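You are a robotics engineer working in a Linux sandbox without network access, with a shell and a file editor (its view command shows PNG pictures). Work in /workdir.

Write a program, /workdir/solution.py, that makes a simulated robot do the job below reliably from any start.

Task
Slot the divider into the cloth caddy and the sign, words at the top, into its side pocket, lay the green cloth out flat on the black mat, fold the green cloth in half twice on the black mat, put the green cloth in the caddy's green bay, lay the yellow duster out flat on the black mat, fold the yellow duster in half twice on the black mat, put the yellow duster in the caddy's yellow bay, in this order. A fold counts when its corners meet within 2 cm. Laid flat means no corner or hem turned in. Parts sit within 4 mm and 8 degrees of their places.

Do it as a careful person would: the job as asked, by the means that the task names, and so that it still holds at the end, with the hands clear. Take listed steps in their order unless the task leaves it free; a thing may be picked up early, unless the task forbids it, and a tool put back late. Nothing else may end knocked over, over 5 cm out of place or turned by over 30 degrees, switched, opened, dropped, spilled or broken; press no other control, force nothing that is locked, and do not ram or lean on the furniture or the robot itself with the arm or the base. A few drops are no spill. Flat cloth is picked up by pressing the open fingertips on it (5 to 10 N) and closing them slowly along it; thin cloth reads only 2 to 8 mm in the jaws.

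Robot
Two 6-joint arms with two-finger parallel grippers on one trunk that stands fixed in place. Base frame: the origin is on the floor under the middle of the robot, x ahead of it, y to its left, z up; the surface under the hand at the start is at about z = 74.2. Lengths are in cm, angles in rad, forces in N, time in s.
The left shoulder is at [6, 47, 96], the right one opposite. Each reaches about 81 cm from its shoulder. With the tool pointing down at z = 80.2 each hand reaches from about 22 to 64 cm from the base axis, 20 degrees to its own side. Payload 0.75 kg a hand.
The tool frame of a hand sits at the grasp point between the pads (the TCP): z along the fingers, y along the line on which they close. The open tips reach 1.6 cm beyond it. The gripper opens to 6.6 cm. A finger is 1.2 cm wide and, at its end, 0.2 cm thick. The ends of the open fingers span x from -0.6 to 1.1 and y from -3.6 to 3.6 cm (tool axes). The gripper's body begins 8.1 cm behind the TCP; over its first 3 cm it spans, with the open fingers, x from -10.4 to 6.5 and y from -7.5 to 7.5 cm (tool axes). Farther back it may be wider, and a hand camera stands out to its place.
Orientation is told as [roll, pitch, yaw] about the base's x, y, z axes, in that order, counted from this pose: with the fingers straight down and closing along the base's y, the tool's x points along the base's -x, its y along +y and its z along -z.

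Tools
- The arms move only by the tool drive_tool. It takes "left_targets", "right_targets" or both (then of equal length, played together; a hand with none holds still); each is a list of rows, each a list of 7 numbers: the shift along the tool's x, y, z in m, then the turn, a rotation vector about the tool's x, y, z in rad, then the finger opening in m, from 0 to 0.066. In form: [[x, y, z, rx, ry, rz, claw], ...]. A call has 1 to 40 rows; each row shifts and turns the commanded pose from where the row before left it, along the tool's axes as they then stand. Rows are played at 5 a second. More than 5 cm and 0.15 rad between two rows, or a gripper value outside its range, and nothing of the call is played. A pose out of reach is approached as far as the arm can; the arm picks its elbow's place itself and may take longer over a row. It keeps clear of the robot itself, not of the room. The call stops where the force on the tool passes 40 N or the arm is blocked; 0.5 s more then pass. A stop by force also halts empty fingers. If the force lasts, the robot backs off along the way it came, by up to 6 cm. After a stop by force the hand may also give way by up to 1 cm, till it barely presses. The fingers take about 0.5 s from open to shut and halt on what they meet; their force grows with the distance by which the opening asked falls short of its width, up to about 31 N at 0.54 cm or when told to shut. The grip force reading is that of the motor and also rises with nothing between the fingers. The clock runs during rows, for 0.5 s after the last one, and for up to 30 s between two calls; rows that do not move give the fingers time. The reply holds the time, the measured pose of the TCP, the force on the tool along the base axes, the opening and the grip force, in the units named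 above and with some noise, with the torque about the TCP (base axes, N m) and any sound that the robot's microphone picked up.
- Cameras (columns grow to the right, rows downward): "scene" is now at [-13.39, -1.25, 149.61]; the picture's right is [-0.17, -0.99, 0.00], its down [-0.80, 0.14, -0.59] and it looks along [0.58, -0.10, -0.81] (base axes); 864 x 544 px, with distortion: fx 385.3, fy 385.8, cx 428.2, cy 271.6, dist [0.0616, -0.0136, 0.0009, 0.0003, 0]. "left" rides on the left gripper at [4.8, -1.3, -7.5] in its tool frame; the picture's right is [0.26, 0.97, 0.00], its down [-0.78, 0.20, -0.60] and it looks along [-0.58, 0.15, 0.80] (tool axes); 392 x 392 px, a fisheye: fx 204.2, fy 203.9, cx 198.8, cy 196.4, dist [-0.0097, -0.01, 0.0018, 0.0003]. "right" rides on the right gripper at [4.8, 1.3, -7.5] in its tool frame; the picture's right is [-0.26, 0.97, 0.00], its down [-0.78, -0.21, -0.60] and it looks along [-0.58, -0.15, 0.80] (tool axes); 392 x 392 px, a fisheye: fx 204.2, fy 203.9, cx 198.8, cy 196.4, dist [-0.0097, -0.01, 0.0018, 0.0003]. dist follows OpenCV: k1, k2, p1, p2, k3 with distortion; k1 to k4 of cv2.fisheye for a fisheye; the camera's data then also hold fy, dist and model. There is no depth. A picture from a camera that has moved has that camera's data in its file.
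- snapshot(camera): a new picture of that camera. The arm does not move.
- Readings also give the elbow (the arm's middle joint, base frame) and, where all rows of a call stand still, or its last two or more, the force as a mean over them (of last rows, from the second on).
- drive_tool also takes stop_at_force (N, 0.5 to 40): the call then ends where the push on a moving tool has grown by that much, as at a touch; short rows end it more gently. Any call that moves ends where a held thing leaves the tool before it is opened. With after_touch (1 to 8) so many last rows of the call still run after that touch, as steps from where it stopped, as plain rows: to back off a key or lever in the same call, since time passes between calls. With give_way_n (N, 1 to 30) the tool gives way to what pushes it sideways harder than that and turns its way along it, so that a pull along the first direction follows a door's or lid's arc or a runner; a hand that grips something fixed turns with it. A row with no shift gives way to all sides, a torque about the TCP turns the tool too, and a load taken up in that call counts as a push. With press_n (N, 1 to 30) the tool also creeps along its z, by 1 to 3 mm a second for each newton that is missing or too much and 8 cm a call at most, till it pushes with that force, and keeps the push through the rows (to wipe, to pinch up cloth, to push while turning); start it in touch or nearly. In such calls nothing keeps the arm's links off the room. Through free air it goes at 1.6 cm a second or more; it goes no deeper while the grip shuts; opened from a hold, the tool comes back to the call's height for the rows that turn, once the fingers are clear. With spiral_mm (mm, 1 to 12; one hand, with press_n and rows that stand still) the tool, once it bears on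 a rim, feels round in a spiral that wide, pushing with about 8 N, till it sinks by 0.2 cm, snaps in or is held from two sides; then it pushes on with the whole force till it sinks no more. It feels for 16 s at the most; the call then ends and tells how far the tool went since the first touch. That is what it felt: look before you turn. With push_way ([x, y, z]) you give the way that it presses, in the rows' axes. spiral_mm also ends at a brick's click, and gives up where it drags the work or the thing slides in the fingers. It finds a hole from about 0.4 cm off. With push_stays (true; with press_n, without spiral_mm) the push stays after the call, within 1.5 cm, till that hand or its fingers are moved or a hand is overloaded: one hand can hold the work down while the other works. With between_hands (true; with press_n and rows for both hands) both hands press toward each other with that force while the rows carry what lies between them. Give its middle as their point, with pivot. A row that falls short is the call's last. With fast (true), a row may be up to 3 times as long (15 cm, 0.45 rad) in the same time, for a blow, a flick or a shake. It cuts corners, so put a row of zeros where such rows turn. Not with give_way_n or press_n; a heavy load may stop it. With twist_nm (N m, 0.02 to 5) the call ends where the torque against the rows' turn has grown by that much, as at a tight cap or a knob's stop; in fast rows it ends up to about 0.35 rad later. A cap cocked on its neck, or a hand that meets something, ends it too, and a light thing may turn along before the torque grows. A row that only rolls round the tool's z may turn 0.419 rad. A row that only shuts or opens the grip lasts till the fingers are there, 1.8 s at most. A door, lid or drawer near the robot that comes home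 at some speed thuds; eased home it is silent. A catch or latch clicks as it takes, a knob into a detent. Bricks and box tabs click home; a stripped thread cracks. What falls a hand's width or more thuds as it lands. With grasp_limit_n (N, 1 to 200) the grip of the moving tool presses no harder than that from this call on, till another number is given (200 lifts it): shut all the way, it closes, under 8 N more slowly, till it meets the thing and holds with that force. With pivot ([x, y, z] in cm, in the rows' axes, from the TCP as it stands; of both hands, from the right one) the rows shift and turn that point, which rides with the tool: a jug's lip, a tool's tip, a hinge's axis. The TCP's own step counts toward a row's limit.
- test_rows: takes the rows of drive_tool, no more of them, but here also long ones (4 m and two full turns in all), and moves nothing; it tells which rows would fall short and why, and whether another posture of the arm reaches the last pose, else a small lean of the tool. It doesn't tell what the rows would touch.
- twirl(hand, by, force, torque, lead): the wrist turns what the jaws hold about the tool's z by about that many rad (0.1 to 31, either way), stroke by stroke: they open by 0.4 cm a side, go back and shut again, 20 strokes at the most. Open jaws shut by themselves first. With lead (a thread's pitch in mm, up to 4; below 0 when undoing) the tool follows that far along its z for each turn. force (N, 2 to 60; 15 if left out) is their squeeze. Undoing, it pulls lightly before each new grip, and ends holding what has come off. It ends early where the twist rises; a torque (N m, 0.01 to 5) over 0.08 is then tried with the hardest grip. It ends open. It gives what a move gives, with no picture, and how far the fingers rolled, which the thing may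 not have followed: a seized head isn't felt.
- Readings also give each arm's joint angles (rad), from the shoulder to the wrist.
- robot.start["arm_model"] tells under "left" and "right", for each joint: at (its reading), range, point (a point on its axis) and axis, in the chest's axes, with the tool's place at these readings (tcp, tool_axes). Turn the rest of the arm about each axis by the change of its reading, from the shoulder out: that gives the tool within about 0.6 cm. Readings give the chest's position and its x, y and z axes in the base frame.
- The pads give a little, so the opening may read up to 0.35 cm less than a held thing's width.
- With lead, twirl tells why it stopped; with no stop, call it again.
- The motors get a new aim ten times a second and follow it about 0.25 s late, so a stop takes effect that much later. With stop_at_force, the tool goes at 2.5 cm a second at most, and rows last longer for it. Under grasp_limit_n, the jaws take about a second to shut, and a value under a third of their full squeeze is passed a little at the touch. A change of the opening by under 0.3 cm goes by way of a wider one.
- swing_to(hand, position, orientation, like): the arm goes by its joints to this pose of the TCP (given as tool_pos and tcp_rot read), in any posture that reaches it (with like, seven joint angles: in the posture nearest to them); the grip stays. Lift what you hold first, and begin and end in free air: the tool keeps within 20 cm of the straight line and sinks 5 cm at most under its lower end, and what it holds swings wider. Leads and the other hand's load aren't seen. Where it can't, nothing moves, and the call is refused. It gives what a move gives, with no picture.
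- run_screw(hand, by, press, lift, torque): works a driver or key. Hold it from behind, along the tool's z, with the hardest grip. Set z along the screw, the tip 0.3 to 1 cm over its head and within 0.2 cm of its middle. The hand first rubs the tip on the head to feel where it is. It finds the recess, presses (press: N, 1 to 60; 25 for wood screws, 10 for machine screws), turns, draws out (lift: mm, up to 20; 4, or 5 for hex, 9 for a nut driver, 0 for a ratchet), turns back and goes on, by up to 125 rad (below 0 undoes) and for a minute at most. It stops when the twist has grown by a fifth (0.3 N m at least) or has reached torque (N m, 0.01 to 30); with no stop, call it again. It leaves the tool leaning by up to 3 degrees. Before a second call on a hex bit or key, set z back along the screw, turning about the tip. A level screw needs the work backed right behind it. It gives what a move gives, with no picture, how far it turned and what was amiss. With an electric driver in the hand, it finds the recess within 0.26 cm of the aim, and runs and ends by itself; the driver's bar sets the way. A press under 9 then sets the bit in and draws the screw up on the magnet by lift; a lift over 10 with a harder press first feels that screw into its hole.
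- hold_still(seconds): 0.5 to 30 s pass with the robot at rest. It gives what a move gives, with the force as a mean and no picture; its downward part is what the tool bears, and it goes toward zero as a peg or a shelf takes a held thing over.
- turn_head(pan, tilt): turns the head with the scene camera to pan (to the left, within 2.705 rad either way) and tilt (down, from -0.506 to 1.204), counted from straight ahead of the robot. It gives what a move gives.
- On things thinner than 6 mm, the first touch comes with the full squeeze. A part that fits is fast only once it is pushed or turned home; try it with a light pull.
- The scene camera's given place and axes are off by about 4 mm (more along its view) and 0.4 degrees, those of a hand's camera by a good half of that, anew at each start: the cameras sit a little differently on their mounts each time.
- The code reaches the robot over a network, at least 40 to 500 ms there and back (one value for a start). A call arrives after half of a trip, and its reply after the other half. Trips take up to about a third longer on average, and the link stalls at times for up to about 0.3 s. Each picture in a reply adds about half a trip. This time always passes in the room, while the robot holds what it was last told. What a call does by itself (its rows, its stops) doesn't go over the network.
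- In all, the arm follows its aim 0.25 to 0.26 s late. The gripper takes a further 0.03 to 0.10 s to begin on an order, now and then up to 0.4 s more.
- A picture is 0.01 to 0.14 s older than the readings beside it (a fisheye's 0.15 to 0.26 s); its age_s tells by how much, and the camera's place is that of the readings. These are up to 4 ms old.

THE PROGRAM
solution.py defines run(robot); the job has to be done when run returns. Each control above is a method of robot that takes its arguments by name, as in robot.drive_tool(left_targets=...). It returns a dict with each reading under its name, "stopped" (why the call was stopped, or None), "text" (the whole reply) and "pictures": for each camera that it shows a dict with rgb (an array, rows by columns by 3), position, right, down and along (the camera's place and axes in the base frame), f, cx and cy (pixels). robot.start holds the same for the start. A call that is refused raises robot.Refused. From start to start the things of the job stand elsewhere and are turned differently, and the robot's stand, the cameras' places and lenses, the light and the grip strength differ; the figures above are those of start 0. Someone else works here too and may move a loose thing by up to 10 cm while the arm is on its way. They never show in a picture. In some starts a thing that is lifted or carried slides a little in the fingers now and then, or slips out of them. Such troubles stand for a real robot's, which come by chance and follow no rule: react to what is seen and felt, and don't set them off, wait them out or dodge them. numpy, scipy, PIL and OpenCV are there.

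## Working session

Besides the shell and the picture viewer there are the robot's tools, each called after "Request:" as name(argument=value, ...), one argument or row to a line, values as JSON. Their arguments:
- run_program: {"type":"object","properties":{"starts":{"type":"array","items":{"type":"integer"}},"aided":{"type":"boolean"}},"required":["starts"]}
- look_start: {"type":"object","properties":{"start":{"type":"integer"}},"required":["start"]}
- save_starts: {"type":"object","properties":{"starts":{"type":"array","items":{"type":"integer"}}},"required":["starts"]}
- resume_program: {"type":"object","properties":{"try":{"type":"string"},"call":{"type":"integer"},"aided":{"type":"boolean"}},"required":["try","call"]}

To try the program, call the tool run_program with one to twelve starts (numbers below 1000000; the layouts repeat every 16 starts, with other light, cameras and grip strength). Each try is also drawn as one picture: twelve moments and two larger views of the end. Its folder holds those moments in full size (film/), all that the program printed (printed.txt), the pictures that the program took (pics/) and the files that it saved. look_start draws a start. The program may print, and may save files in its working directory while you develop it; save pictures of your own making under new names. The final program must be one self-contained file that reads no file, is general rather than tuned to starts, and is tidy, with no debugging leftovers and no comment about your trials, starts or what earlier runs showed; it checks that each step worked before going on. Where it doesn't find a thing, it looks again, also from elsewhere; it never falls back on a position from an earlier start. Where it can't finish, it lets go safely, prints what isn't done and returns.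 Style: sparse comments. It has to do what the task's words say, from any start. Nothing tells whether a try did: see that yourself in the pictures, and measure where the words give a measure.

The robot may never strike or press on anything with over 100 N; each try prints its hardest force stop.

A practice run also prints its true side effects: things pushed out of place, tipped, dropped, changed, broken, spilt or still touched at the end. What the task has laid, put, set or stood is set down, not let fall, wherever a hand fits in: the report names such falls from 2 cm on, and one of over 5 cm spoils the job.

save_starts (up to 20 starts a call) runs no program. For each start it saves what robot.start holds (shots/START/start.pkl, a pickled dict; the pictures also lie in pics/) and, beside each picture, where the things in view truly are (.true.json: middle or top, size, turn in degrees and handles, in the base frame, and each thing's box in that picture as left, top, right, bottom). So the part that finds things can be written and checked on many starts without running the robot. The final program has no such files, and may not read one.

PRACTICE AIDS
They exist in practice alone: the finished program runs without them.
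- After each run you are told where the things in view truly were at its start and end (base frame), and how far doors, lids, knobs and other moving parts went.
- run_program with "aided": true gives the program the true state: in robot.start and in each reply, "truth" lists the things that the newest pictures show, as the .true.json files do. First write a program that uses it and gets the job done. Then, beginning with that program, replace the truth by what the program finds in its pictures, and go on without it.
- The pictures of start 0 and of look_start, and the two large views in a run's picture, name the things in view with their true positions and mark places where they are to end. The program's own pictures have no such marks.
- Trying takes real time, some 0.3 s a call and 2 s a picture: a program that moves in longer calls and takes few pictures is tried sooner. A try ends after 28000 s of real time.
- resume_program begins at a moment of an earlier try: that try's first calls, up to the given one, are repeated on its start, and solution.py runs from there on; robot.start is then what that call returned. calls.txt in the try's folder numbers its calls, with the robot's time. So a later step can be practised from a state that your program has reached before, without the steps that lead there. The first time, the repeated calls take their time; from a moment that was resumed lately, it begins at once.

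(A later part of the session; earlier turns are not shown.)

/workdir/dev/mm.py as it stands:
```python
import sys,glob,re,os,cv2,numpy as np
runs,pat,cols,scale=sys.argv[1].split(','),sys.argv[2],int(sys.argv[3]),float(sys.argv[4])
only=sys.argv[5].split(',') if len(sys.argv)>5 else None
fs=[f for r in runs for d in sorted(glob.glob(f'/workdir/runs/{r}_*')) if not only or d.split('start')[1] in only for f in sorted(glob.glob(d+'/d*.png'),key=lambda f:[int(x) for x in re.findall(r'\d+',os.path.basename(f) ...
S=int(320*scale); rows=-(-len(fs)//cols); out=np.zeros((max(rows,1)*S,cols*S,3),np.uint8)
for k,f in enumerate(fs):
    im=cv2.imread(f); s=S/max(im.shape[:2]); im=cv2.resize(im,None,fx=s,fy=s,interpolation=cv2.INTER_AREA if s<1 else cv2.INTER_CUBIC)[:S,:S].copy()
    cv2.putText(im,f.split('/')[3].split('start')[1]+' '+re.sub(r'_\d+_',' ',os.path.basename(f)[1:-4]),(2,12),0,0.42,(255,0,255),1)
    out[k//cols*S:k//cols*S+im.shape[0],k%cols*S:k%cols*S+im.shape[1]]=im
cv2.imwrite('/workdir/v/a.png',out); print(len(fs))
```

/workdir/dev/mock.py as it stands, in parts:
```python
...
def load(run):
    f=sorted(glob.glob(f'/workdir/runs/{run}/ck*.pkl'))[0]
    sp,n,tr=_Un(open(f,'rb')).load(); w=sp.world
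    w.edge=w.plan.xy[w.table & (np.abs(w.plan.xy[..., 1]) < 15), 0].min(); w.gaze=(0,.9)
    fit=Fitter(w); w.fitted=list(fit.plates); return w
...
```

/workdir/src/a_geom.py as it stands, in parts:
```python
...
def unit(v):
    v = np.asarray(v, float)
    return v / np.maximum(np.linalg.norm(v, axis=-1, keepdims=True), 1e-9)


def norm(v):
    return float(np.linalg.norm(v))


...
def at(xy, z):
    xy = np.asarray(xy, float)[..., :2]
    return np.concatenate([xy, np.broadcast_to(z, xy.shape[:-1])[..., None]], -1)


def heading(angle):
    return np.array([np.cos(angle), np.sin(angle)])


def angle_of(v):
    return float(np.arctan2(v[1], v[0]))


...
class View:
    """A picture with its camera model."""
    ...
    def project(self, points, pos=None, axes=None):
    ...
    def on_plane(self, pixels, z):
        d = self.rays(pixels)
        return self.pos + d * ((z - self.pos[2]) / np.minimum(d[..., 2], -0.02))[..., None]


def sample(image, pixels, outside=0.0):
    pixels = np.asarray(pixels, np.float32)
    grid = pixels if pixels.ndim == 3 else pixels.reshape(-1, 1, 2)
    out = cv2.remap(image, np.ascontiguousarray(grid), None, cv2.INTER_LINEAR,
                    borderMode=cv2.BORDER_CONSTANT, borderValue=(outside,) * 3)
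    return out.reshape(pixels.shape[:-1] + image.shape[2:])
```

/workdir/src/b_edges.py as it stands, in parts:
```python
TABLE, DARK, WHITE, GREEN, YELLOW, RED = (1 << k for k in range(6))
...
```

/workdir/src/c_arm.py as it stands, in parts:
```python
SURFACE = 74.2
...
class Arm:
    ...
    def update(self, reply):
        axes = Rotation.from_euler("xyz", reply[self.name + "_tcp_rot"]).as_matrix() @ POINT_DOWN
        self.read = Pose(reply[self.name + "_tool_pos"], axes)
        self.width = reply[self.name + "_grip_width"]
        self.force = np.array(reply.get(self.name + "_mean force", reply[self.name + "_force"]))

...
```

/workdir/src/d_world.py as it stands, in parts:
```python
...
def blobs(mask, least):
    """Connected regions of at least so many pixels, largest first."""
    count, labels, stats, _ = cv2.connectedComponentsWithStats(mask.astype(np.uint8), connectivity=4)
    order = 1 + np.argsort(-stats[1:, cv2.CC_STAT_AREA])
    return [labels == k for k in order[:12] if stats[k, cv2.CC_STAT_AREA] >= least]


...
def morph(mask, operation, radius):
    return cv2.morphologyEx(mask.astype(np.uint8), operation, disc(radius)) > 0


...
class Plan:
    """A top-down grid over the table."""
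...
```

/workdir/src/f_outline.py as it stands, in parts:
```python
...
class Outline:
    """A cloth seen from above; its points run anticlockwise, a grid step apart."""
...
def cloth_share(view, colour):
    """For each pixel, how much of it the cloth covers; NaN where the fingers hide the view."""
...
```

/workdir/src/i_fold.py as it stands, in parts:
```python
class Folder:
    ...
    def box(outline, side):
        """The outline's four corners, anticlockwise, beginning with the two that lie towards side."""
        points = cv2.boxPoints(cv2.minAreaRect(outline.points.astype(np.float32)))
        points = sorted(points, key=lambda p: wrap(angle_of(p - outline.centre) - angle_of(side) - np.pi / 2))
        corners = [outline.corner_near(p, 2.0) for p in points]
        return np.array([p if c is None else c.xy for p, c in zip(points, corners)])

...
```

View /workdir/v/a.png

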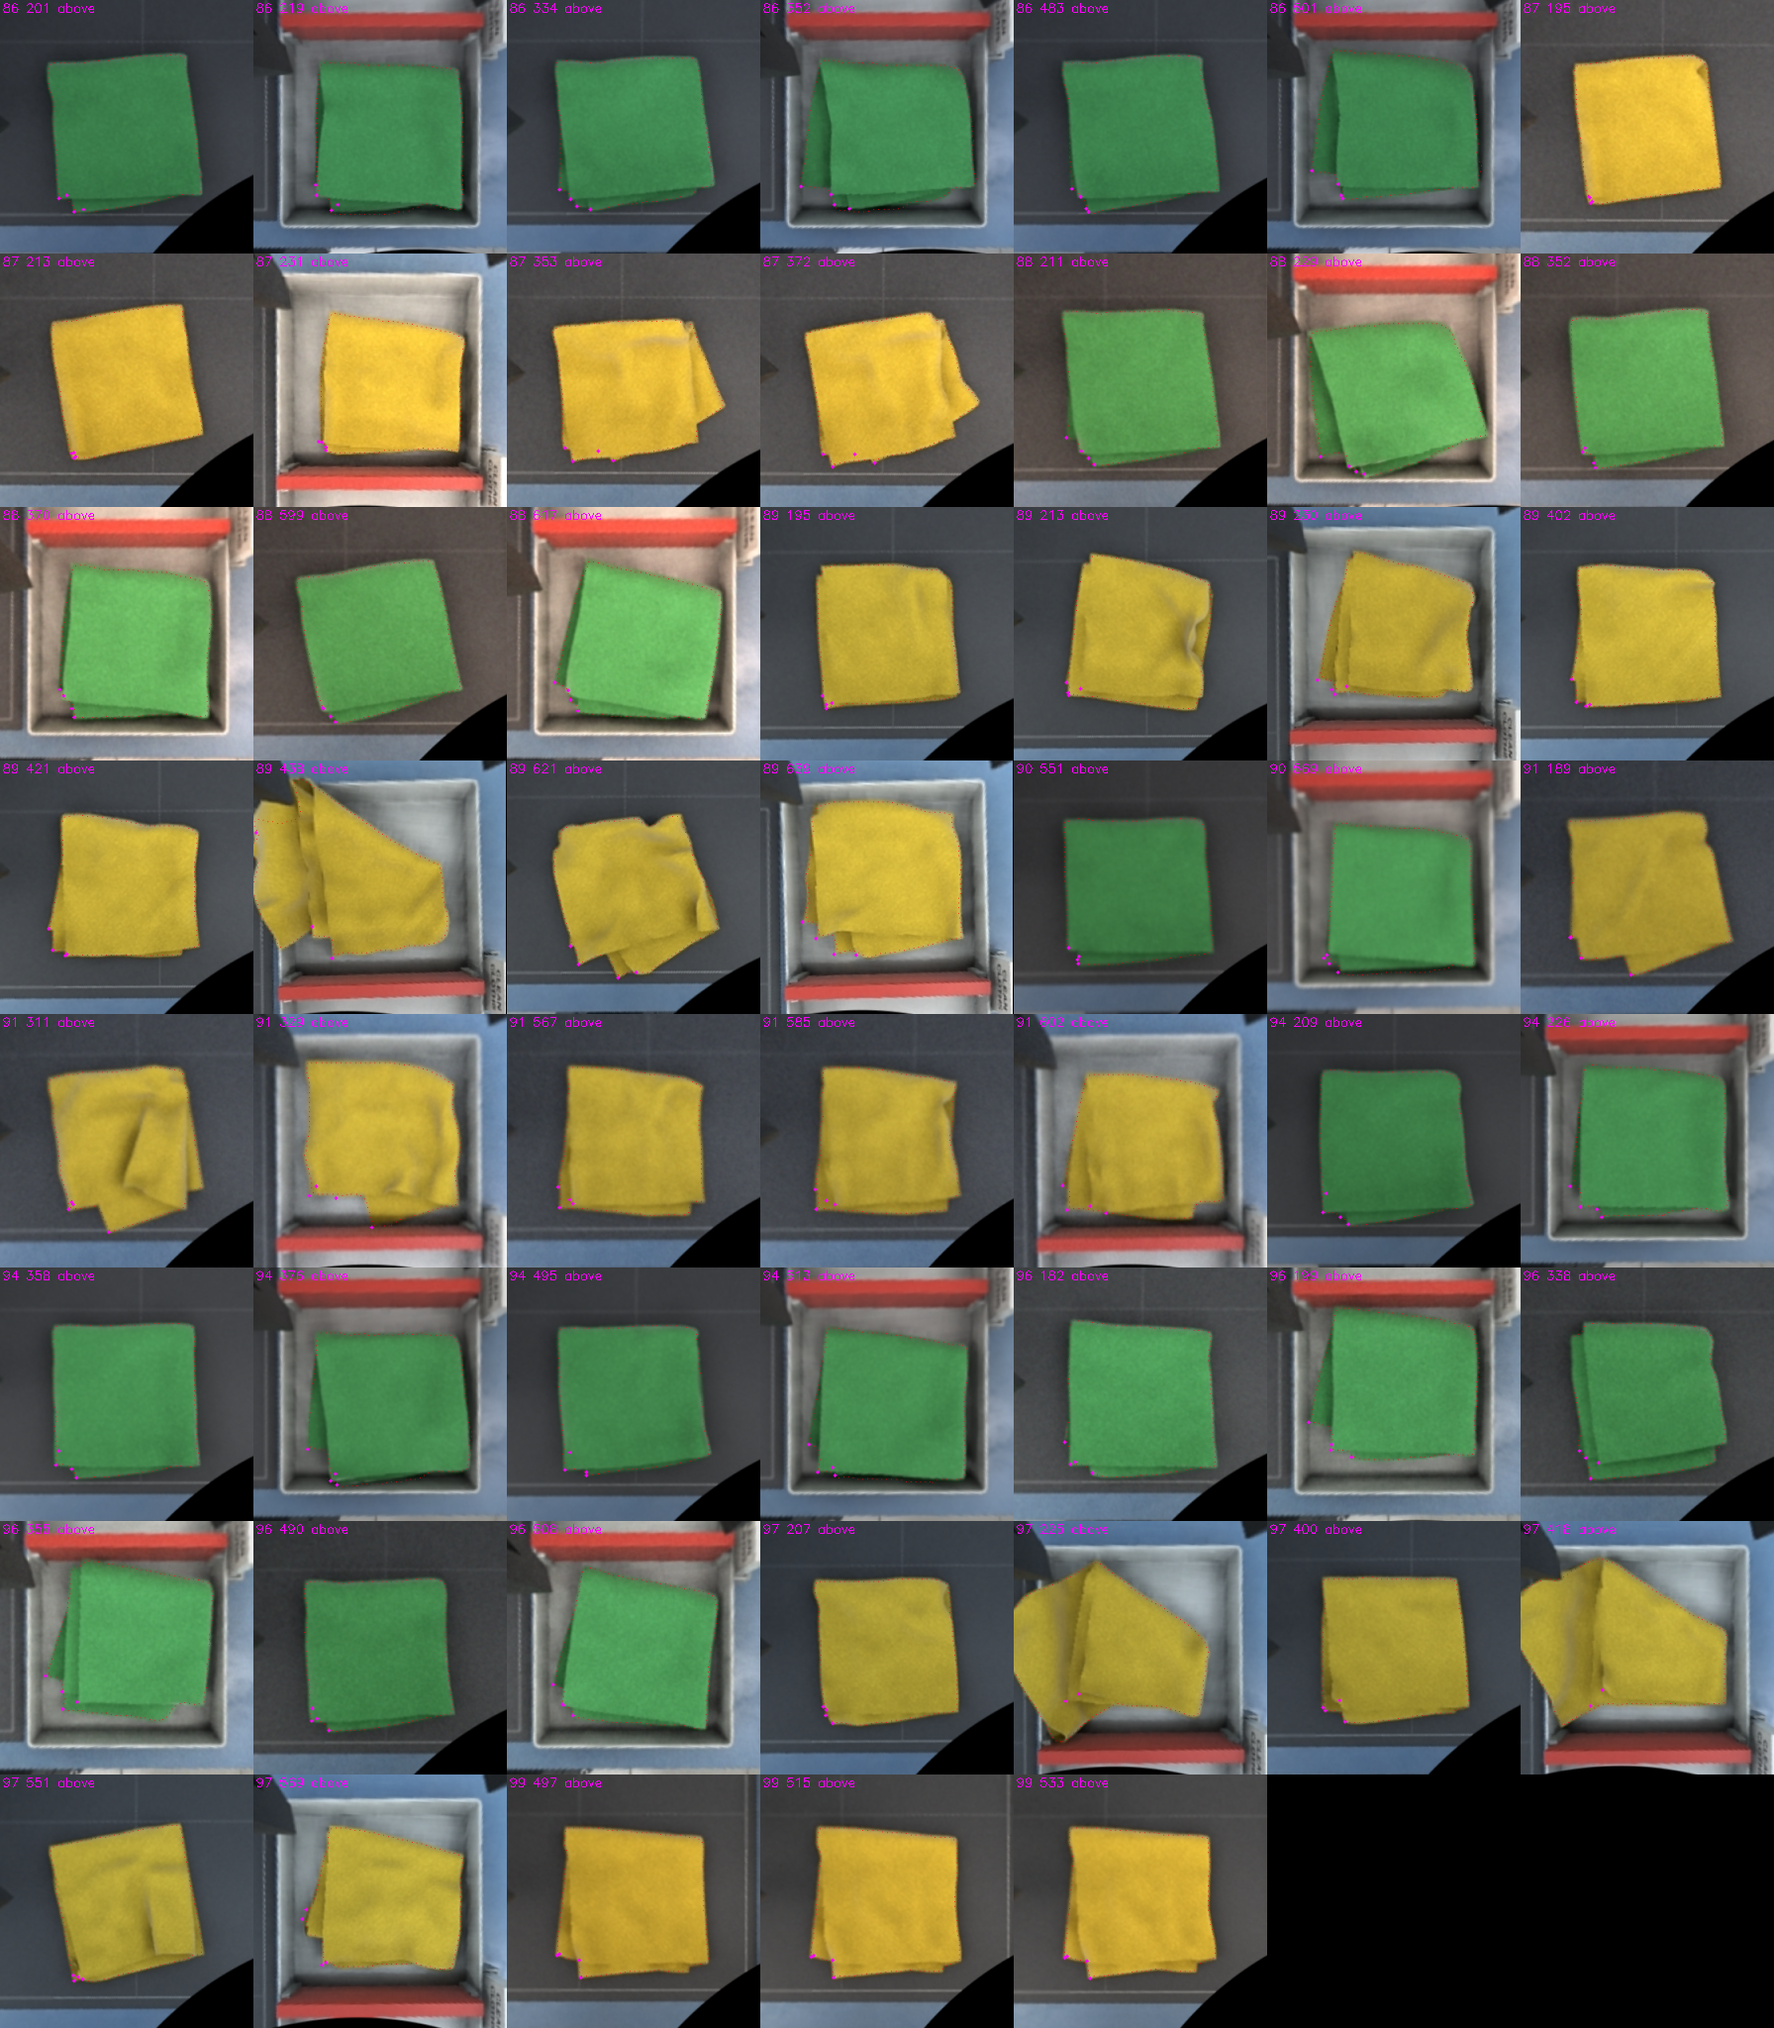

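```bash
cd /workdir && cat > dev/x15.py <<'E'
import sys,glob,pickle,re
exec(''.join(open(f).read() for f in sorted(glob.glob('src/[a-f]_*.py'))))
np.set_printoptions(precision=1,suppress=True,linewidth=220,floatmode='fixed',sign=' ')
D=[]
for f in sorted(glob.glob('runs/*/h*_above.pkl')):
    d,c,colour=pickle.load(open(f,'rb'))
    if c is None: continue
    v=View.__new__(View); v.__dict__.update(d)
    th=0.3 if colour==GREEN else 0.15
    xy=v.on_plane(v.centre+[0,20],SURFACE)[:2]
    plan=Plan(c.mean(0)[:2]-24,c.mean(0)[:2]+24,0.25)
    bay=v.pos[1]<-22
    z=SURFACE+3*th+0.2*bay
    found=blobs(morph(sample(cloth_share(v,colour),v.project(at(plan.xy,z)),np.nan)>0.45,cv2.MORPH_CLOSE,1),700)
    if not found: continue
    o=Outline(plan,ndi.binary_fill_holes(found[0]),z)
    D.append(dict(f=f,c=c,colour=colour,bay=bay,pts=o.points,area=o.area,pos=v.pos,fitted=v.fitted))
pickle.dump(D,open('dev/above.pkl','wb')); print(len(D))
for d in D:
    if '089' in d['f']:
        c=d['c'][:,:2]; print(d['f'][5:-10],'gy'[d['colour']==YELLOW],'bay' if d['bay'] else 'mat','pair %.1f adj %.1f rad %.1f'%(max(norm(a-b) for a in c for b in c),max(norm(c[k]-c[k-1]) for k in range(4)),max(norm(a-c.mean(0)) for a in c)),np.array(sorted(cv2.minAreaRect(d['pts'].astype(np.float32))[1])),d['pos'])
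E
python dev/x15.py; grep -h 'CYCLE' runs/089_start11[2-9]/log.txt runs/089_start12*/log.txt | head -30
```

```text
181
089_start113/h184 g mat pair 4.5 adj 2.8 rad 2.5 [ 16.0  16.4] [ 36.0  -6.8 103.1]
089_start113/h204 g mat pair 3.9 adj 3.1 rad 2.2 [ 15.2  16.0] [ 40.9  -9.3 102.9]
089_start113/h223 g mat pair 4.1 adj 4.1 rad 2.4 [ 15.2  16.2] [ 36.9  -9.3 102.8]
089_start113/h240 g bay pair 4.0 adj 4.0 rad 2.0 [ 15.5  16.7] [ 39.8 -35.3 103.2]
089_start113/h421 y mat pair 2.5 adj 2.5 rad 1.5 [ 14.3  15.3] [ 36.3  -6.8 102.7]
089_start113/h441 y mat pair 3.9 adj 3.9 rad 2.0 [ 14.5  15.2] [ 42.1 -10.5 102.5]
089_start113/h460 y mat pair 5.9 adj 5.9 rad 3.4 [ 14.9  16.5] [ 38.4  -9.2 102.7]
089_start113/h477 y bay pair 6.4 adj 6.4 rad 4.0 [ 14.4  16.5] [ 56.7 -36.3 102.7]
089_start113/h610 g mat pair 2.9 adj 2.4 rad 1.7 [ 15.5  15.6] [ 35.7  -6.4 103.2]
089_start113/h630 g mat pair 4.7 adj 4.1 rad 3.1 [ 16.0  16.4] [ 36.3  -9.7 103.1]
089_start114/h278 g mat pair 2.7 adj 2.5 rad 1.6 [ 15.2  15.8] [ 35.6  -5.4 103.7]
089_start114/h299 g mat pair 5.3 adj 4.1 rad 2.8 [ 15.8  16.9] [ 34.8  -6.8 103.2]
089_start114/h414 g mat pair 3.6 adj 3.6 rad 2.4 [ 15.5  15.6] [ 35.3  -5.6 103.7]
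089_start114/h432 g bay pair 4.6 adj 3.7 rad 2.8 [ 15.9  16.3] [ 39.6 -24.7 103.5]
089_start115/h218 g mat pair 2.7 adj 2.5 rad 1.5 [ 15.0  15.7] [ 37.0  -4.8 103.5]
089_start115/h237 g bay pair 2.8 adj 2.6 rad 1.7 [ 15.3  15.4] [ 40.6 -24.2 104.0]
089_start115/h531 y mat pair 3.1 adj 2.8 rad 1.7 [ 14.5  15.2] [ 37.4  -5.4 102.9]
089_start115/h550 y bay pair 3.0 adj 2.8 rad 1.7 [ 14.2  14.3] [ 54.9 -26.4 102.9]
089_start116/h194 g mat pair 3.2 adj 2.6 rad 1.8 [ 15.6  15.6] [ 36.0  -7.7 103.3]
089_start116/h338 g mat pair 4.0 adj 4.0 rad 2.1 [ 15.3  16.1] [ 35.9  -7.2 103.1]
089_start116/h358 g mat pair 4.8 adj 4.8 rad 2.8 [ 15.3  16.3] [ 36.5  -9.4 103.2]
089_start116/h377 g bay pair 4.5 adj 4.5 rad 3.0 [ 15.9  16.7] [ 40.0 -35.1 103.6]
089_start117/h190 g mat pair 2.7 adj 2.2 rad 1.8 [ 15.4  15.6] [ 35.1  -6.6 103.4]
089_start117/h211 g mat pair 3.5 adj 3.0 rad 2.0 [ 14.7  15.6] [ 38.5  -7.6 103.4]
089_start117/h232 g mat pair 3.2 adj 2.8 rad 1.7 [ 15.0  16.2] [ 40.4 -10.0 103.4]
089_start117/h250 g bay pair 3.2 adj 2.5 rad 1.8 [ 15.7  16.0] [ 39.8 -34.5 103.5]
089_start117/h421 y mat pair 3.6 adj 3.6 rad 2.1 [ 14.4  16.1] [ 35.5  -7.1 102.9]
089_start117/h628 y mat pair 2.7 adj 2.6 rad 1.7 [ 14.9  15.0] [ 35.6  -7.1 103.0]
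089_start118/h176 g mat pair 2.9 adj 2.5 rad 1.6 [ 15.2  15.5] [ 37.6  -6.5 103.4]
089_start118/h194 g bay pair 3.3 adj 3.3 rad 1.9 [ 15.9  16.3] [ 39.4 -35.5 103.3]
089_start118/h319 y mat pair 3.0 adj 2.0 rad 1.7 [ 14.3  14.7] [ 38.4  -7.4 103.3]
089_start118/h337 y bay pair 3.5 adj 3.5 rad 2.2 [ 14.0  14.7] [ 56.1 -36.4 102.9]
089_start119/h320 g mat pair 4.3 adj 3.8 rad 2.8 [ 15.8  16.7] [ 36.7  -7.1 103.8]
089_start119/h340 g mat pair 4.0 adj 4.0 rad 2.2 [ 16.0  16.7] [ 40.9 -11.4 103.4]
089_start119/h361 g mat pair 4.3 adj 2.6 rad 2.2 [ 15.0  16.3] [ 36.7  -9.3 103.5]
089_start119/h380 g bay pair 4.3 adj 2.8 rad 2.4 [ 16.0  16.5] [ 39.2 -36.0 103.8]
089_start119/h507 y mat pair 4.2 adj 3.5 rad 2.6 [ 14.4  16.1] [ 36.1  -6.6 103.5]
089_start119/h528 y mat pair 3.5 adj 2.9 rad 2.0 [ 14.6  15.6] [ 40.7 -11.1 103.1]
089_start119/h547 y mat pair 3.7 adj 3.2 rad 2.0 [ 15.7  16.1] [ 35.8  -8.7 103.2]
089_start119/h565 y bay pair 2.5 adj 2.3 rad 1.3 [ 15.6  16.0] [ 53.2 -37.2 101.6]
089_start120/h461 g mat pair 3.6 adj 3.1 rad 2.1 [ 14.9  16.4] [ 35.6  -7.3 103.2]
089_start120/h481 g mat pair 5.5 adj 4.9 rad 3.3 [ 16.4  17.5] [ 36.2  -9.4 103.1]
089_start121/h274 g mat pair 2.6 adj 1.7 rad 1.4 [ 14.8  15.4] [ 36.2  -6.0 103.3]
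089_start121/h291 g bay pair 2.8 adj 1.6 rad 1.5 [ 15.5  15.9] [ 39.8 -35.1 103.5]
089_start121/h414 y mat pair 2.9 adj 2.9 rad 1.8 [ 14.3  15.0] [ 36.6  -6.5 103.0]
089_start121/h432 y bay pair 3.2 adj 3.1 rad 2.0 [ 14.5  15.4] [ 54.1 -36.3 102.1]
089_start121/h546 g mat pair 3.1 adj 3.1 rad 1.6 [ 14.8  15.4] [ 35.7  -6.9 103.5]
089_start121/h566 g mat pair 5.2 adj 5.2 rad 2.9 [ 15.2  16.7] [ 40.0 -11.2 103.0]
089_start122/h229 g mat pair 3.8 adj 3.2 rad 2.2 [ 15.2  16.4] [ 36.4  -7.2 103.5]
089_start122/h250 g mat pair 5.1 adj 4.7 rad 3.0 [ 14.9  17.0] [ 40.4 -12.4 103.4]
089_start122/h270 g mat pair 3.0 adj 2.5 rad 1.7 [ 15.7  16.4] [ 36.1  -9.6 103.2]
089_start122/h287 g bay pair 3.9 adj 3.9 rad 2.3 [ 16.0  17.6] [ 39.4 -35.5 103.6]
089_start122/h411 y mat pair 4.4 adj 4.4 rad 2.7 [ 15.1  15.5] [ 37.2  -7.1 103.5]
089_start122/h431 y mat pair 4.1 adj 4.1 rad 2.7 [ 14.9  15.0] [ 40.5 -11.5 102.6]
089_start122/h452 y mat pair 6.8 adj 6.8 rad 4.1 [ 15.1  16.5] [ 37.5  -9.9 103.4]
089_start122/h470 y bay pair 5.1 adj 5.1 rad 3.0 [ 14.4  15.9] [ 53.6 -37.1 102.1]
089_start122/h603 g mat pair 2.9 adj 2.6 rad 1.6 [ 15.0  15.9] [ 36.2  -9.3 103.6]
089_start122/h624 g mat pair 4.9 adj 4.9 rad 2.5 [ 15.4  16.2] [ 36.7 -10.2 103.1]
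089_start122/h645 g mat pair 5.1 adj 5.1 rad 2.9 [ 15.7  16.7] [ 40.1 -10.5 103.8]
089_start122/h663 g bay pair 5.5 adj 4.8 rad 3.2 [ 16.9  17.0] [ 39.4 -35.5 103.0]
M CYCLE 0 [] {'vbite': 3.2, 'top': 0, 'tow': 13, 'tcant': 0.4, 'scforce': 5}
M CYCLE 0 [0, 1] {'vbite': 3.2, 'top': 0, 'tow': 13, 'tcant': 0.4, 'scforce': 5}
M CYCLE 1 [0, 1] {'vbite': 3.2, 'top': 0, 'tow': 13, 'tcant': 0.4, 'scforce': 5}
M CYCLE 2 [1, 0] {'vbite': 4.2, 'top': 0, 'tow': 13, 'tcant': 0.4, 'scforce': 5}
M CYCLE 0 [1, 0] {'vbite': 3.2, 'top': 0, 'tow': 13, 'tcant': 0.4, 'scforce': 5}
M CYCLE 1 [1, 0] {'vbite': 3.2, 'top': 0, 'tow': 13, 'tcant': 0.4, 'scforce': 5}
M CYCLE 0 [] {'vbite': 3.2, 'top': 10, 'tow': 9, 'tcant': 0.4, 'scforce': 5}
M CYCLE 1 [] {'vbite': 3.2, 'top': 10, 'tow': 9, 'tcant': 0.4, 'scforce': 5}
M CYCLE 2 [0, 1] {'vbite': 4.2, 'top': 10, 'tow': 9, 'tcant': 0.4, 'scforce': 5}
M CYCLE 0 [0, 1] {'vbite': 3.2, 'top': 10, 'tow': 9, 'tcant': 0.4, 'scforce': 5}
M CYCLE 1 [0, 1] {'vbite': 3.2, 'top': 10, 'tow': 9, 'tcant': 0.4, 'scforce': 5}
M CYCLE 0 [1, 0] {'vbite': 3.2, 'top': 10, 'tow': 9, 'tcant': 0.4, 'scforce': 5}
M CYCLE 1 [1, 0] {'vbite': 3.2, 'top': 10, 'tow': 9, 'tcant': 0.4, 'scforce': 5}
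M CYCLE 0 [] {'vbite': 4.2, 'top': 0, 'tow': 13, 'tcant': 0.4, 'scforce': 5}
M CYCLE 1 [] {'vbite': 4.2, 'top': 0, 'tow': 13, 'tcant': 0.4, 'scforce': 5}
M CYCLE 2 [0, 1] {'vbite': 3.2, 'top': 0, 'tow': 13, 'tcant': 0.4, 'scforce': 5}
M CYCLE 0 [0, 1] {'vbite': 4.2, 'top': 0, 'tow': 13, 'tcant': 0.4, 'scforce': 5}
M CYCLE 1 [0, 1] {'vbite': 4.2, 'top': 0, 'tow': 13, 'tcant': 0.4, 'scforce': 5}
M CYCLE 2 [1, 0] {'vbite': 3.2, 'top': 0, 'tow': 13, 'tcant': 0.4, 'scforce': 5}
M CYCLE 0 [1, 0] {'vbite': 4.2, 'top': 0, 'tow': 13, 'tcant': 0.4, 'scforce': 5}
M CYCLE 0 [] {'vbite': 4.2, 'top': 10, 'tow': 9, 'tcant': 0.4, 'scforce': 5}
M CYCLE 1 [] {'vbite': 4.2, 'top': 10, 'tow': 9, 'tcant': 0.4, 'scforce': 5}
M CYCLE 2 [0, 1] {'vbite': 3.2, 'top': 10, 'tow': 9, 'tcant': 0.4, 'scforce': 5}
M CYCLE 0 [0, 1] {'vbite': 4.2, 'top': 10, 'tow': 9, 'tcant': 0.4, 'scforce': 5}
M CYCLE 1 [0, 1] {'vbite': 4.2, 'top': 10, 'tow': 9, 'tcant': 0.4, 'scforce': 5}
M CYCLE 2 [1, 0] {'vbite': 3.2, 'top': 10, 'tow': 9, 'tcant': 0.4, 'scforce': 5}
M CYCLE 3 [1, 0] {'vbite': 3.2, 'top': 10, 'tow': 9, 'tcant': 0.4, 'scforce': 5}
M CYCLE 0 [1, 0] {'vbite': 4.2, 'top': 10, 'tow': 9, 'tcant': 0.4, 'scforce': 5}
```

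```bash
cd /workdir && cat > dev/x16.py <<'E'
import sys,glob,pickle,re
exec(''.join(open(f).read() for f in sorted(glob.glob('src/[a-f]_*.py'))))
np.set_printoptions(precision=2,suppress=True,linewidth=220,floatmode='fixed',sign=' ')
D=pickle.load(open('dev/above.pkl','rb'))
def feats(d):
    p=d['pts']; box=cv2.boxPoints(cv2.minAreaRect(p.astype(np.float32))); dims=sorted(cv2.minAreaRect(p.astype(np.float32))[1])
    stack=min(box,key=lambda q:norm(q-d['c'].mean(0)[:2])); u=unit(stack-box.mean(0)); a=angle_of(u)
    h=lambda t:(p@heading(a+t)).max()
    near=p[np.linalg.norm(p-stack,axis=1)<7]
    if len(near)<5: return None
    s=lambda t:near[(near@heading(a+t)).argmax()]
    hn=lambda t:(near@heading(a+t)).max()
    f=[sum(dims),dims[1],d['area']]+[norm(s(t)-s(-t)) for t in (0.45,0.55,0.65)]+[(hn(t)+hn(-t)-2*np.cos(t)*hn(0))/np.sin(t) for t in (0.5,0.65,0.785)]
    f+=[(stack@u-h(0))*2, h(0)+h(np.pi), h(np.pi/2)+h(-np.pi/2)]
    return f
names='sum long area s45 s55 s65 h50 h65 h78 short diag cross'.split()
for col in (GREEN,YELLOW):
  for bay in (0,1):
    R=[]
    for d in D:
        if d['colour']!=col or d['bay']!=bay: continue
        c=d['c'][:,:2]; sp=max(norm(a-b) for a in c for b in c); adj=max(norm(c[k]-c[k-1]) for k in range(4))
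        f=feats(d)
        if f is None or sp>5 or f[0]>34: continue
        R.append([sp,adj]+f)
    R=np.array(R); print('gy'[col==YELLOW],'bay' if bay else 'mat',len(R),'sd',R[:,0].std())
    def fit(ix,t=0):
        A=np.c_[np.ones(len(R)),R[:,[2+i for i in ix]]]; w=np.linalg.lstsq(A,R[:,t],rcond=None)[0]; return (A@w-R[:,t]).std(),w
    for t in (0,1):
        print('  ',' '.join('%s %.2f'%(n,fit([i],t)[0]) for i,n in enumerate(names)))
        best=sorted(((fit([i,j],t)[0],i,j) for i in range(len(names)) for j in range(i)))[:4]
        print('  ',[(round(e,2),names[i],names[j],fit([i,j],t)[1]) for e,i,j in best])
    if not bay:
        for r in R[np.argsort(R[:,0])][:26]: print('     ',r)
E
python dev/x16.py
```

```text
g mat 60 sd 0.7409430377820778
   sum 0.50 long 0.50 area 0.68 s45 0.70 s55 0.68 s65 0.66 h50 0.67 h65 0.66 h78 0.65 short 0.68 diag 0.74 cross 0.74
   [(np.float64(0.45), 's65', 'long', array([-14.60,   0.13,   1.10])), (np.float64(0.46), 'h78', 'long', array([-14.22,   0.17,   1.08])), (np.float64(0.47), 's55', 'long', array([-14.94,   0.10,   1.13])), (np.float64(0.47), 'h65', 'long', array([-14.32,   0.14,   1.09]))]
   sum 0.63 long 0.64 area 0.71 s45 0.74 s55 0.73 s65 0.71 h50 0.70 h65 0.70 h78 0.70 short 0.74 diag 0.76 cross 0.76
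   [(np.float64(0.62), 's65', 'long', array([-10.62,   0.11,   0.82])), (np.float64(0.62), 'h78', 'long', array([-10.12,   0.16,   0.78])), (np.float64(0.62), 'h65', 'long', array([-10.00,   0.15,   0.78])), (np.float64(0.62), 's65', 'area', array([-9.46,  0.22,  0.05]))]
      [   1.84    1.84   30.05   15.07  217.81    2.69    2.69    2.87    1.54    1.86    2.17    2.17   19.05   20.09]
      [   2.16    2.16   29.61   14.87  212.94    1.47    1.52    1.93    1.06    1.22    1.78    1.91   19.34   19.42]
      [   2.16    1.84   30.13   15.45  217.19    2.46    2.66    2.88    1.42    1.79    2.30    2.47   18.94   19.83]
      [   2.19    2.19   30.37   15.40  211.94    7.62    7.62    7.62    2.26    3.65    4.53    5.50   17.88   20.04]
      [   2.27    1.98   30.17   15.51  218.31    2.61    2.61    3.02    1.70    2.02    2.47    2.56   19.21   19.83]
      [   2.40    2.40   29.76   15.00  210.75    1.71    2.70    3.10    0.54    1.18    1.68    1.65   19.22   19.24]
      [   2.42    2.28   30.20   15.39  221.31    2.57    2.79    2.99    2.16    2.33    2.77    2.73   19.29   20.18]
      [   2.44    1.88   30.16   15.34  220.00    0.72    1.36    1.58    0.40    0.65    1.52    1.64   19.56   20.60]
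      [   2.56    2.56   29.76   15.00  216.62    1.68    1.68    1.86    1.11    1.28    1.98    2.00   19.24   20.25]
      [   2.57    1.84   31.64   16.15  226.12    2.58    3.07    3.07    1.58    1.99    2.41    2.45   20.72   19.19]
      [   2.64    1.66   30.16   15.40  218.19    1.89    2.32    2.54    1.09    1.44    1.76    1.73   19.53   20.01]
      [   2.66    2.22   30.98   15.60  222.25    3.19    3.63    3.84    2.33    2.67    2.97    2.98   19.49   19.54]
      [   2.72    2.48   30.70   15.72  223.50    2.48    2.72    2.72    1.57    1.87    2.23    2.23   19.96   20.20]
      [   2.72    2.72   30.25   15.50  218.75    2.04    2.24    2.64    1.44    1.68    1.99    2.03   19.49   20.03]
      [   2.73    2.73   30.63   15.80  221.94    3.03    3.03    3.23    2.68    2.81    2.99    3.16   19.20   20.02]
      [   2.75    2.45   30.95   15.79  223.50    1.93    2.14    2.14    1.64    1.78    2.16    2.21   19.12   19.64]
      [   2.77    2.33   29.90   14.96  211.94    1.23    1.23    3.37    0.54    1.06    1.61    1.61   18.81   19.90]
      [   2.83    1.86   30.48   15.65  219.38    2.58    2.58    3.57    1.58    1.93    2.47    2.43   19.41   20.08]
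      [   2.90    2.56   30.86   15.86  221.06    3.36    3.36    3.36    3.02    3.12    3.31    3.29   19.57   19.59]
      [   2.90    2.50   30.67   15.50  219.69    3.57    3.57    3.98    2.82    3.05    3.40    3.37   19.13   19.77]
      [   2.91    2.64   30.22   15.17  216.88    0.47    2.86    2.86    0.30    0.95    1.46    1.45   19.47   19.77]
      [   2.92    2.44   31.05   15.56  226.50    3.45    3.66    3.66    2.96    3.15    3.31    3.31   19.49   20.01]
      [   2.97    2.56   30.86   15.63  221.12    3.39    3.57    3.57    1.47    2.02    2.43    2.45   19.41   20.40]
      [   3.00    3.00   31.23   16.17  224.38    0.48    0.48    3.95    0.28    0.74    1.78    1.72   19.14   19.12]
      [   3.04    2.51   32.08   16.42  229.56    2.93    2.93    3.11    2.11    2.34    2.57    2.67   19.99   19.13]
      [   3.11    2.62   30.96   15.64  224.12    3.17    3.60    3.60    2.44    2.75    2.98    2.98   19.38   19.82]
g bay 32 sd 0.7259378031162225
   sum 0.55 long 0.53 area 0.67 s45 0.58 s55 0.58 s65 0.57 h50 0.66 h65 0.63 h78 0.61 short 0.66 diag 0.73 cross 0.71
   [(np.float64(0.49), 's65', 'sum', array([-7.73,  0.19,  0.33])), (np.float64(0.49), 's65', 'long', array([-6.61,  0.17,  0.59])), (np.float64(0.49), 'short', 'h78', array([ 2.33, -1.17,  1.60])), (np.float64(0.49), 's45', 'long', array([-6.94,  0.14,  0.62]))]
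   sum 0.72 long 0.65 area 0.82 s45 0.73 s55 0.75 s65 0.72 h50 0.79 h65 0.77 h78 0.76 short 0.81 diag 0.84 cross 0.84
   [(np.float64(0.62), 'short', 'h78', array([ 1.87, -1.48,  1.90])), (np.float64(0.63), 'cross', 'long', array([-9.55, -0.19,  1.02])), (np.float64(0.63), 's65', 'long', array([-8.86,  0.13,  0.71])), (np.float64(0.63), 's45', 'long', array([-9.04,  0.12,  0.73]))]
y mat 45 sd 0.9665942704776351
   sum 0.65 long 0.71 area 0.73 s45 0.80 s55 0.80 s65 0.81 h50 0.88 h65 0.83 h78 0.81 short 0.81 diag 0.97 cross 0.92
   [(np.float64(0.54), 'diag', 'sum', array([-17.50,  -0.77,   1.17])), (np.float64(0.59), 'cross', 'sum', array([-35.53,   0.59,   0.91])), (np.float64(0.59), 's65', 'sum', array([-21.32,   0.25,   0.78])), (np.float64(0.61), 's55', 'sum', array([-20.51,   0.18,   0.77]))]
   sum 0.69 long 0.70 area 0.75 s45 0.84 s55 0.82 s65 0.80 h50 0.86 h65 0.82 h78 0.79 short 0.79 diag 0.94 cross 0.88
   [(np.float64(0.53), 'diag', 'sum', array([-12.98,  -0.95,   1.13])), (np.float64(0.59), 'cross', 'long', array([-33.71,   0.82,   1.36])), (np.float64(0.62), 'diag', 'long', array([-8.67, -0.64,  1.54])), (np.float64(0.62), 'cross', 'sum', array([-33.94,   0.66,   0.81]))]
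      [   0.73    0.73   28.27   14.34  197.56    0.69    0.69    2.34    0.31    0.53    1.04    1.14   18.86   18.79]
      [   0.73    0.73   28.42   14.49  199.31    0.98    1.41    1.82    0.53    0.81    1.10    1.14   18.40   19.01]
      [   1.12    1.12   28.35   14.47  197.94    0.25    1.88    2.04    0.23    0.68    1.20    1.26   18.99   18.66]
      [   1.41    1.40   29.90   15.45  204.62    0.96    1.84    3.24    0.55    1.06    1.94    2.22   19.71   17.94]
      [   1.41    1.40   29.91   15.45  204.62    0.96    1.84    3.16    0.55    1.07    2.10    2.24   19.71   18.08]
      [   1.41    1.40   29.92   15.42  205.19    0.96    1.84    3.15    0.55    1.08    2.09    2.22   19.72   18.21]
      [   1.49    1.49   28.54   14.54  197.19    0.48    0.71    1.90    0.25    0.41    0.82    0.87   18.07   18.83]
      [   1.92    1.55   29.13   15.08  201.75    1.68    1.68    4.59    0.41    0.84    1.91    1.91   18.30   19.47]
      [   1.96    1.96   28.71   14.64  196.81    0.45    1.17    1.17    0.14    0.35    0.82    1.03   18.05   18.74]
      [   2.28    2.09   29.41   15.14  210.12    2.12    2.36    2.36    0.75    1.16    1.48    1.48   18.89   19.71]
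      [   2.33    2.33   29.71   14.86  207.00    0.47    0.69    0.69    0.26    0.37    0.78    0.89   18.94   19.12]
      [   2.38    2.18   29.05   15.13  204.06    0.24    2.40    2.53    0.19    0.73    1.35    1.27   18.81   19.01]
      [   2.51    2.51   29.65   15.33  211.12    1.42    1.66    2.67    0.62    1.00    2.00    1.96   18.34   19.29]
      [   2.56    2.33   29.85   15.00  211.81    2.85    3.09    3.26    1.48    1.93    2.54    2.53   18.71   19.38]
      [   2.58    2.58   29.60   14.83  202.69    0.23    0.23    2.42    0.22    0.38    0.99    0.99   18.79   18.92]
      [   2.58    2.45   28.98   14.75  206.50    2.47    2.47    3.31    1.99    2.18    2.72    3.02   18.32   19.42]
      [   2.72    2.56   29.91   15.00  212.12    4.06    4.06    5.34    1.96    2.58    3.26    3.27   18.49   19.96]
      [   2.80    2.25   29.26   14.64  204.19    2.82    3.02    3.24    2.10    2.36    2.57    2.57   18.15   19.13]
      [   2.83    2.83   29.74   15.03  208.19    1.19    1.82    2.23    0.43    0.85    1.56    1.59   18.70   18.32]
      [   2.87    2.87   29.33   15.01  210.75    2.67    2.67    2.86    2.09    2.26    2.44    2.42   19.08   19.60]
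      [   2.90    2.75   29.50   15.25  205.38    2.17    2.41    2.41    1.11    1.46    1.94    1.78   18.33   18.75]
      [   2.98    2.02   29.01   14.70  195.19    1.89    1.89    3.69    0.74    1.13    1.87    1.82   17.97   19.13]
      [   3.08    2.80   29.67   15.18  206.31    2.32    4.13    4.13    1.99    2.46    2.87    2.82   19.06   18.96]
      [   3.14    3.14   29.38   15.06  200.75    1.30    1.30    3.29    0.93    1.35    1.81    1.75   18.22   19.16]
      [   3.24    3.24   29.72   15.23  199.81    1.69    1.69    3.51    0.69    1.10    1.69    1.71   18.74   19.04]
      [   3.26    3.18   30.80   15.46  212.56    3.45    3.66    3.87    2.85    3.09    3.28    3.28   18.77   19.59]
y bay 7 sd 0.839232795424232
   sum 0.84 long 0.76 area 0.81 s45 0.84 s55 0.83 s65 0.79 h50 0.83 h65 0.82 h78 0.83 short 0.83 diag 0.77 cross 0.84
   [(np.float64(0.53), 's65', 'area', array([15.16,  0.49, -0.07])), (np.float64(0.65), 'area', 'long', array([-0.66, -0.04,  0.75])), (np.float64(0.66), 'long', 'sum', array([ 2.73,  1.32, -0.67])), (np.float64(0.68), 'diag', 's65', array([10.16, -0.47,  0.22]))]
   sum 0.92 long 0.84 area 0.88 s45 0.92 s55 0.91 s65 0.87 h50 0.91 h65 0.90 h78 0.91 short 0.92 diag 0.85 cross 0.92
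   [(np.float64(0.6), 's65', 'area', array([16.39,  0.52, -0.08])), (np.float64(0.71), 'area', 'long', array([-0.67, -0.05,  0.82])), (np.float64(0.71), 'long', 'sum', array([ 3.45,  1.50, -0.79])), (np.float64(0.75), 's45', 'long', array([-15.64,  -0.35,   1.27]))]
```

```bash
cd /workdir && ls runs/089_start121 | grep -v -E '^(ck|d[0-9]|h[0-9])'; ls runs/089_start121/pics | wc -l; cat runs/089_start121/printed.txt | head; du -sh runs; df -h /workdir | tail -1; grep -h '^M' runs/089_start121/log.txt | cut -c1-170 | head -70
```

```text
calls.txt
film
film.png
log.txt
pics
printed.txt
rec.jsonl
solution.py
302
CRASH
17G	runs
/dev/vda        252G   18G   64G  23% /
M divider 26 39.2 (array([ 57.86, -11.92,  76.7 ]), 115, array([0., 0., 1.])) {'centre': [57.9, -12.5, 76.7], 'yaw': -65.0, 'tilt': 0}
M divider 50 81.0 (array([ 48.05, -35.59,  76.99]), 90, array([ 0.  , -0.01,  1.  ])) {'centre': [48.1, -35.9, 76.9], 'yaw': -90.0, 'tilt': 0}
M sign 51 81.0 (array([49.52, -6.29, 77.7 ]), 93, array([0., 0., 1.])) {'centre': [49.6, -6.8, 77.7], 'yaw': -86.0, 'tilt': 0}
M sign 90 144.8 (array([ 48.14, -45.9 ,  78.01]), 0, array([-0.  , -0.02,  1.  ])) {'centre': [48.1, -46.3, 77.9], 'yaw': 180.0, 'tilt': 0}
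M PLATES 144.8
M CYCLE 0 [] {'vbite': 4.2, 'top': 10, 'tow': 9, 'tcant': 0.4, 'scforce': 5}
M   mishap 180 the cloth is not where it was seen
M g flat0 219 t436 open 1.00 sides [27.8 27.6 27.  27. ] z [0.3 1.1 0.8 1.2] box [28.2 28.6] at [-4.1  2.3]
M   short [0.77 0.48 0.75 0.82]
M g f1 243 t478 WORST 1.6 [-0.9 -0.4  1.3] [-0.5  0.   1.1] box [15.1 28. ] at [-17.    2.4]
M   cross 0 0 [-0.9 13.3]
M   leans [0.55, 0.0] [31.9 -4.4] [42.1 -4.3]
M   bar 43.03406044241313 0.35 -4.0
M g f2 272 t535 XY 2.6 3d 2.8 [-1.5 -0.7  0.2] [-2.1 -1.6  0.9] [-1.3 -0.5  2.1] box [14.6 15.4] at [-16.8   8.3]
M g f2h 274 t539 XY 2.6 3d 2.8 [-1.5 -0.7  0.2] [-2.1 -1.6  0.9] [-1.3 -0.5  2.1] box [14.7 15.5] at [-16.8   8.3]
M   vertex 0.84 1.0
M   stow room [17.0, 3.9, 5.3, 6.7, 4.7, 1.7] [ 0.05  0.16 -0.99]
M g stow 291 t568 XY 2.8 3d 3.7 [-1.4 -0.8  0.5] [-0.6 -1.4  2.3] [-1.8 -2.2  2.3] box [15.6 15.9] at [-8.   7.4]
M DONE 568.0
M CYCLE 1 [] {'vbite': 4.2, 'top': 10, 'tow': 9, 'tcant': 0.4, 'scforce': 5}
M y flat0 353 t717 open 0.98 sides [27.1 26.9 26.2 26.8] z [0.7 0.1 0.6 0.1] box [27.9 28.2] at [-4.2  1.9]
M   short [1.09 0.3  1.47 0.65]
M y flat1 364 t736 open 0.98 sides [26.9 26.9 26.2 26.8] z [0.7 0.1 0.6 0.1] box [27.9 28.2] at [-4.2  1.8]
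M   short [1.09 0.3  1.47 0.65]
M y f1 387 t782 WORST 1.2 [-0.9 -0.3  0.6] [0.7 1.  0.1] box [14.2 27.7] at [-16.8   2.7]
M   cross 0 0 [-0.4 14. ]
M   leans [0.55, 0.0] [32.2 -4. ] [42.6 -3.9]
M   bar 43.03406044241313 0.35 -4.0
M y f2 412 t833 XY 2.9 3d 2.9 [1.4 2.5 0.2] [-0.1  0.7  0.6] [1.1 0.5 0.8] box [15.  15.3] at [-16.    7.6]
M y f2h 414 t836 XY 2.9 3d 2.9 [1.4 2.5 0.2] [-0.1  0.7  0.6] [1.1 0.5 0.8] box [14.4 15. ] at [-16.    7.6]
M   vertex 0.34 0.4
M   stow room [18.0, 6.5, 4.0, 6.6, 5.5, 2.2] [ 0.05  0.16 -0.99]
M y stow 432 t866 XY 3.2 3d 3.5 [-1.3  0.6  0. ] [-1.4  0.4  0.4] [1.8 0.2 1.6] box [14.5 15.3] at [-4.3  8.6]
M DONE 866.0
M CYCLE 2 [0, 1] {'vbite': 3.2, 'top': 10, 'tow': 9, 'tcant': 0.4, 'scforce': 5}
M g flat0 494 t1011 open 1.00 sides [27.4 27.9 27.3 26.6] z [0.3 0.3 0.5 0.4] box [28.  28.2] at [-3.9  2.2]
M   short [0.63 0.47 0.44 1.07]
M g f1 517 t1052 WORST 1.1 [-0.7 -0.4  0.8] [-0.1 -0.1  0.7] box [15.3 28.2] at [-16.9   2.2]
M   cross 0 0 [-0.8 13.4]
M   leans [0.55, 0.0] [31.9 -4.8] [42.1 -4.9]
M   bar 43.03406044241313 0.35 -4.0
M g f2 544 t1106 XY 3.1 3d 3.1 [2.2 2.2 0.1] [0.5 1.3 0.9] [1.  1.9 1.7] box [14.7 16. ] at [-17.1   7.8]
M g f2h 546 t1110 XY 3.1 3d 3.1 [2.2 2.2 0.1] [0.5 1.3 0.9] [1.  1.9 1.7] box [14.8 15.6] at [-17.1   7.8]
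M   OP 0
M   vertex 0.87 1.3
M g f2 564 t1140 XY 5.2 3d 5.2 [3.8 3.6 0. ] [0.2 0.5 0.4] [2.3 2.8 1.6] box [15.7 16.9] at [-14.2   0.6]
M g f2h 566 t1143 XY 5.2 3d 5.2 [3.8 3.6 0. ] [0.2 0.5 0.4] [2.3 2.8 1.6] box [15.1 16.6] at [-14.2   0.6]
M   OP 1
M   vertex 0.81 1.6
M g f2 583 t1175 XY 5.8 3d 5.8 [0.  5.3 0. ] [ 0.2 -0.5  0.5] [0.2 2.9 1.6] box [16.8 17.6] at [-17.9  -4. ]
M   AGAIN
```

```bash
cd /workdir && cat dev/x13.py; python dev/mm.py 089 'look' 10 0.55 112,120 
```

```text
import glob,re,sys
import numpy as np
n1=n2=0
for d in sorted(glob.glob('runs/0[5-9]*_start*')):
    try: L=open(d+'/log.txt').read().split('\n')
    except: continue
    prev=False
    for i,l in enumerate(L):
        m=re.match(r'LOOK (\d+) t ([\d.]+).*held \[\] area \S+ \([\d.]+, (\[\[.*\]\])\)',l)
        if l.startswith('LOOK'):
            hi=bool(m) and max(c[2] for c in eval(m[3]))>80.3
            if hi and not prev:
                print(d,m[1],m[3]); 
                for q in [x for x in L[max(0,i-9):i] if 'pinched' in x or x.startswith('M ')][-3:]: print('      ',q[:150])
            prev=hi
    n1+=sum(' f1 ' in l for l in L); n2+=sum(' f2 ' in l for l in L)
print(n1,n2)
64
```

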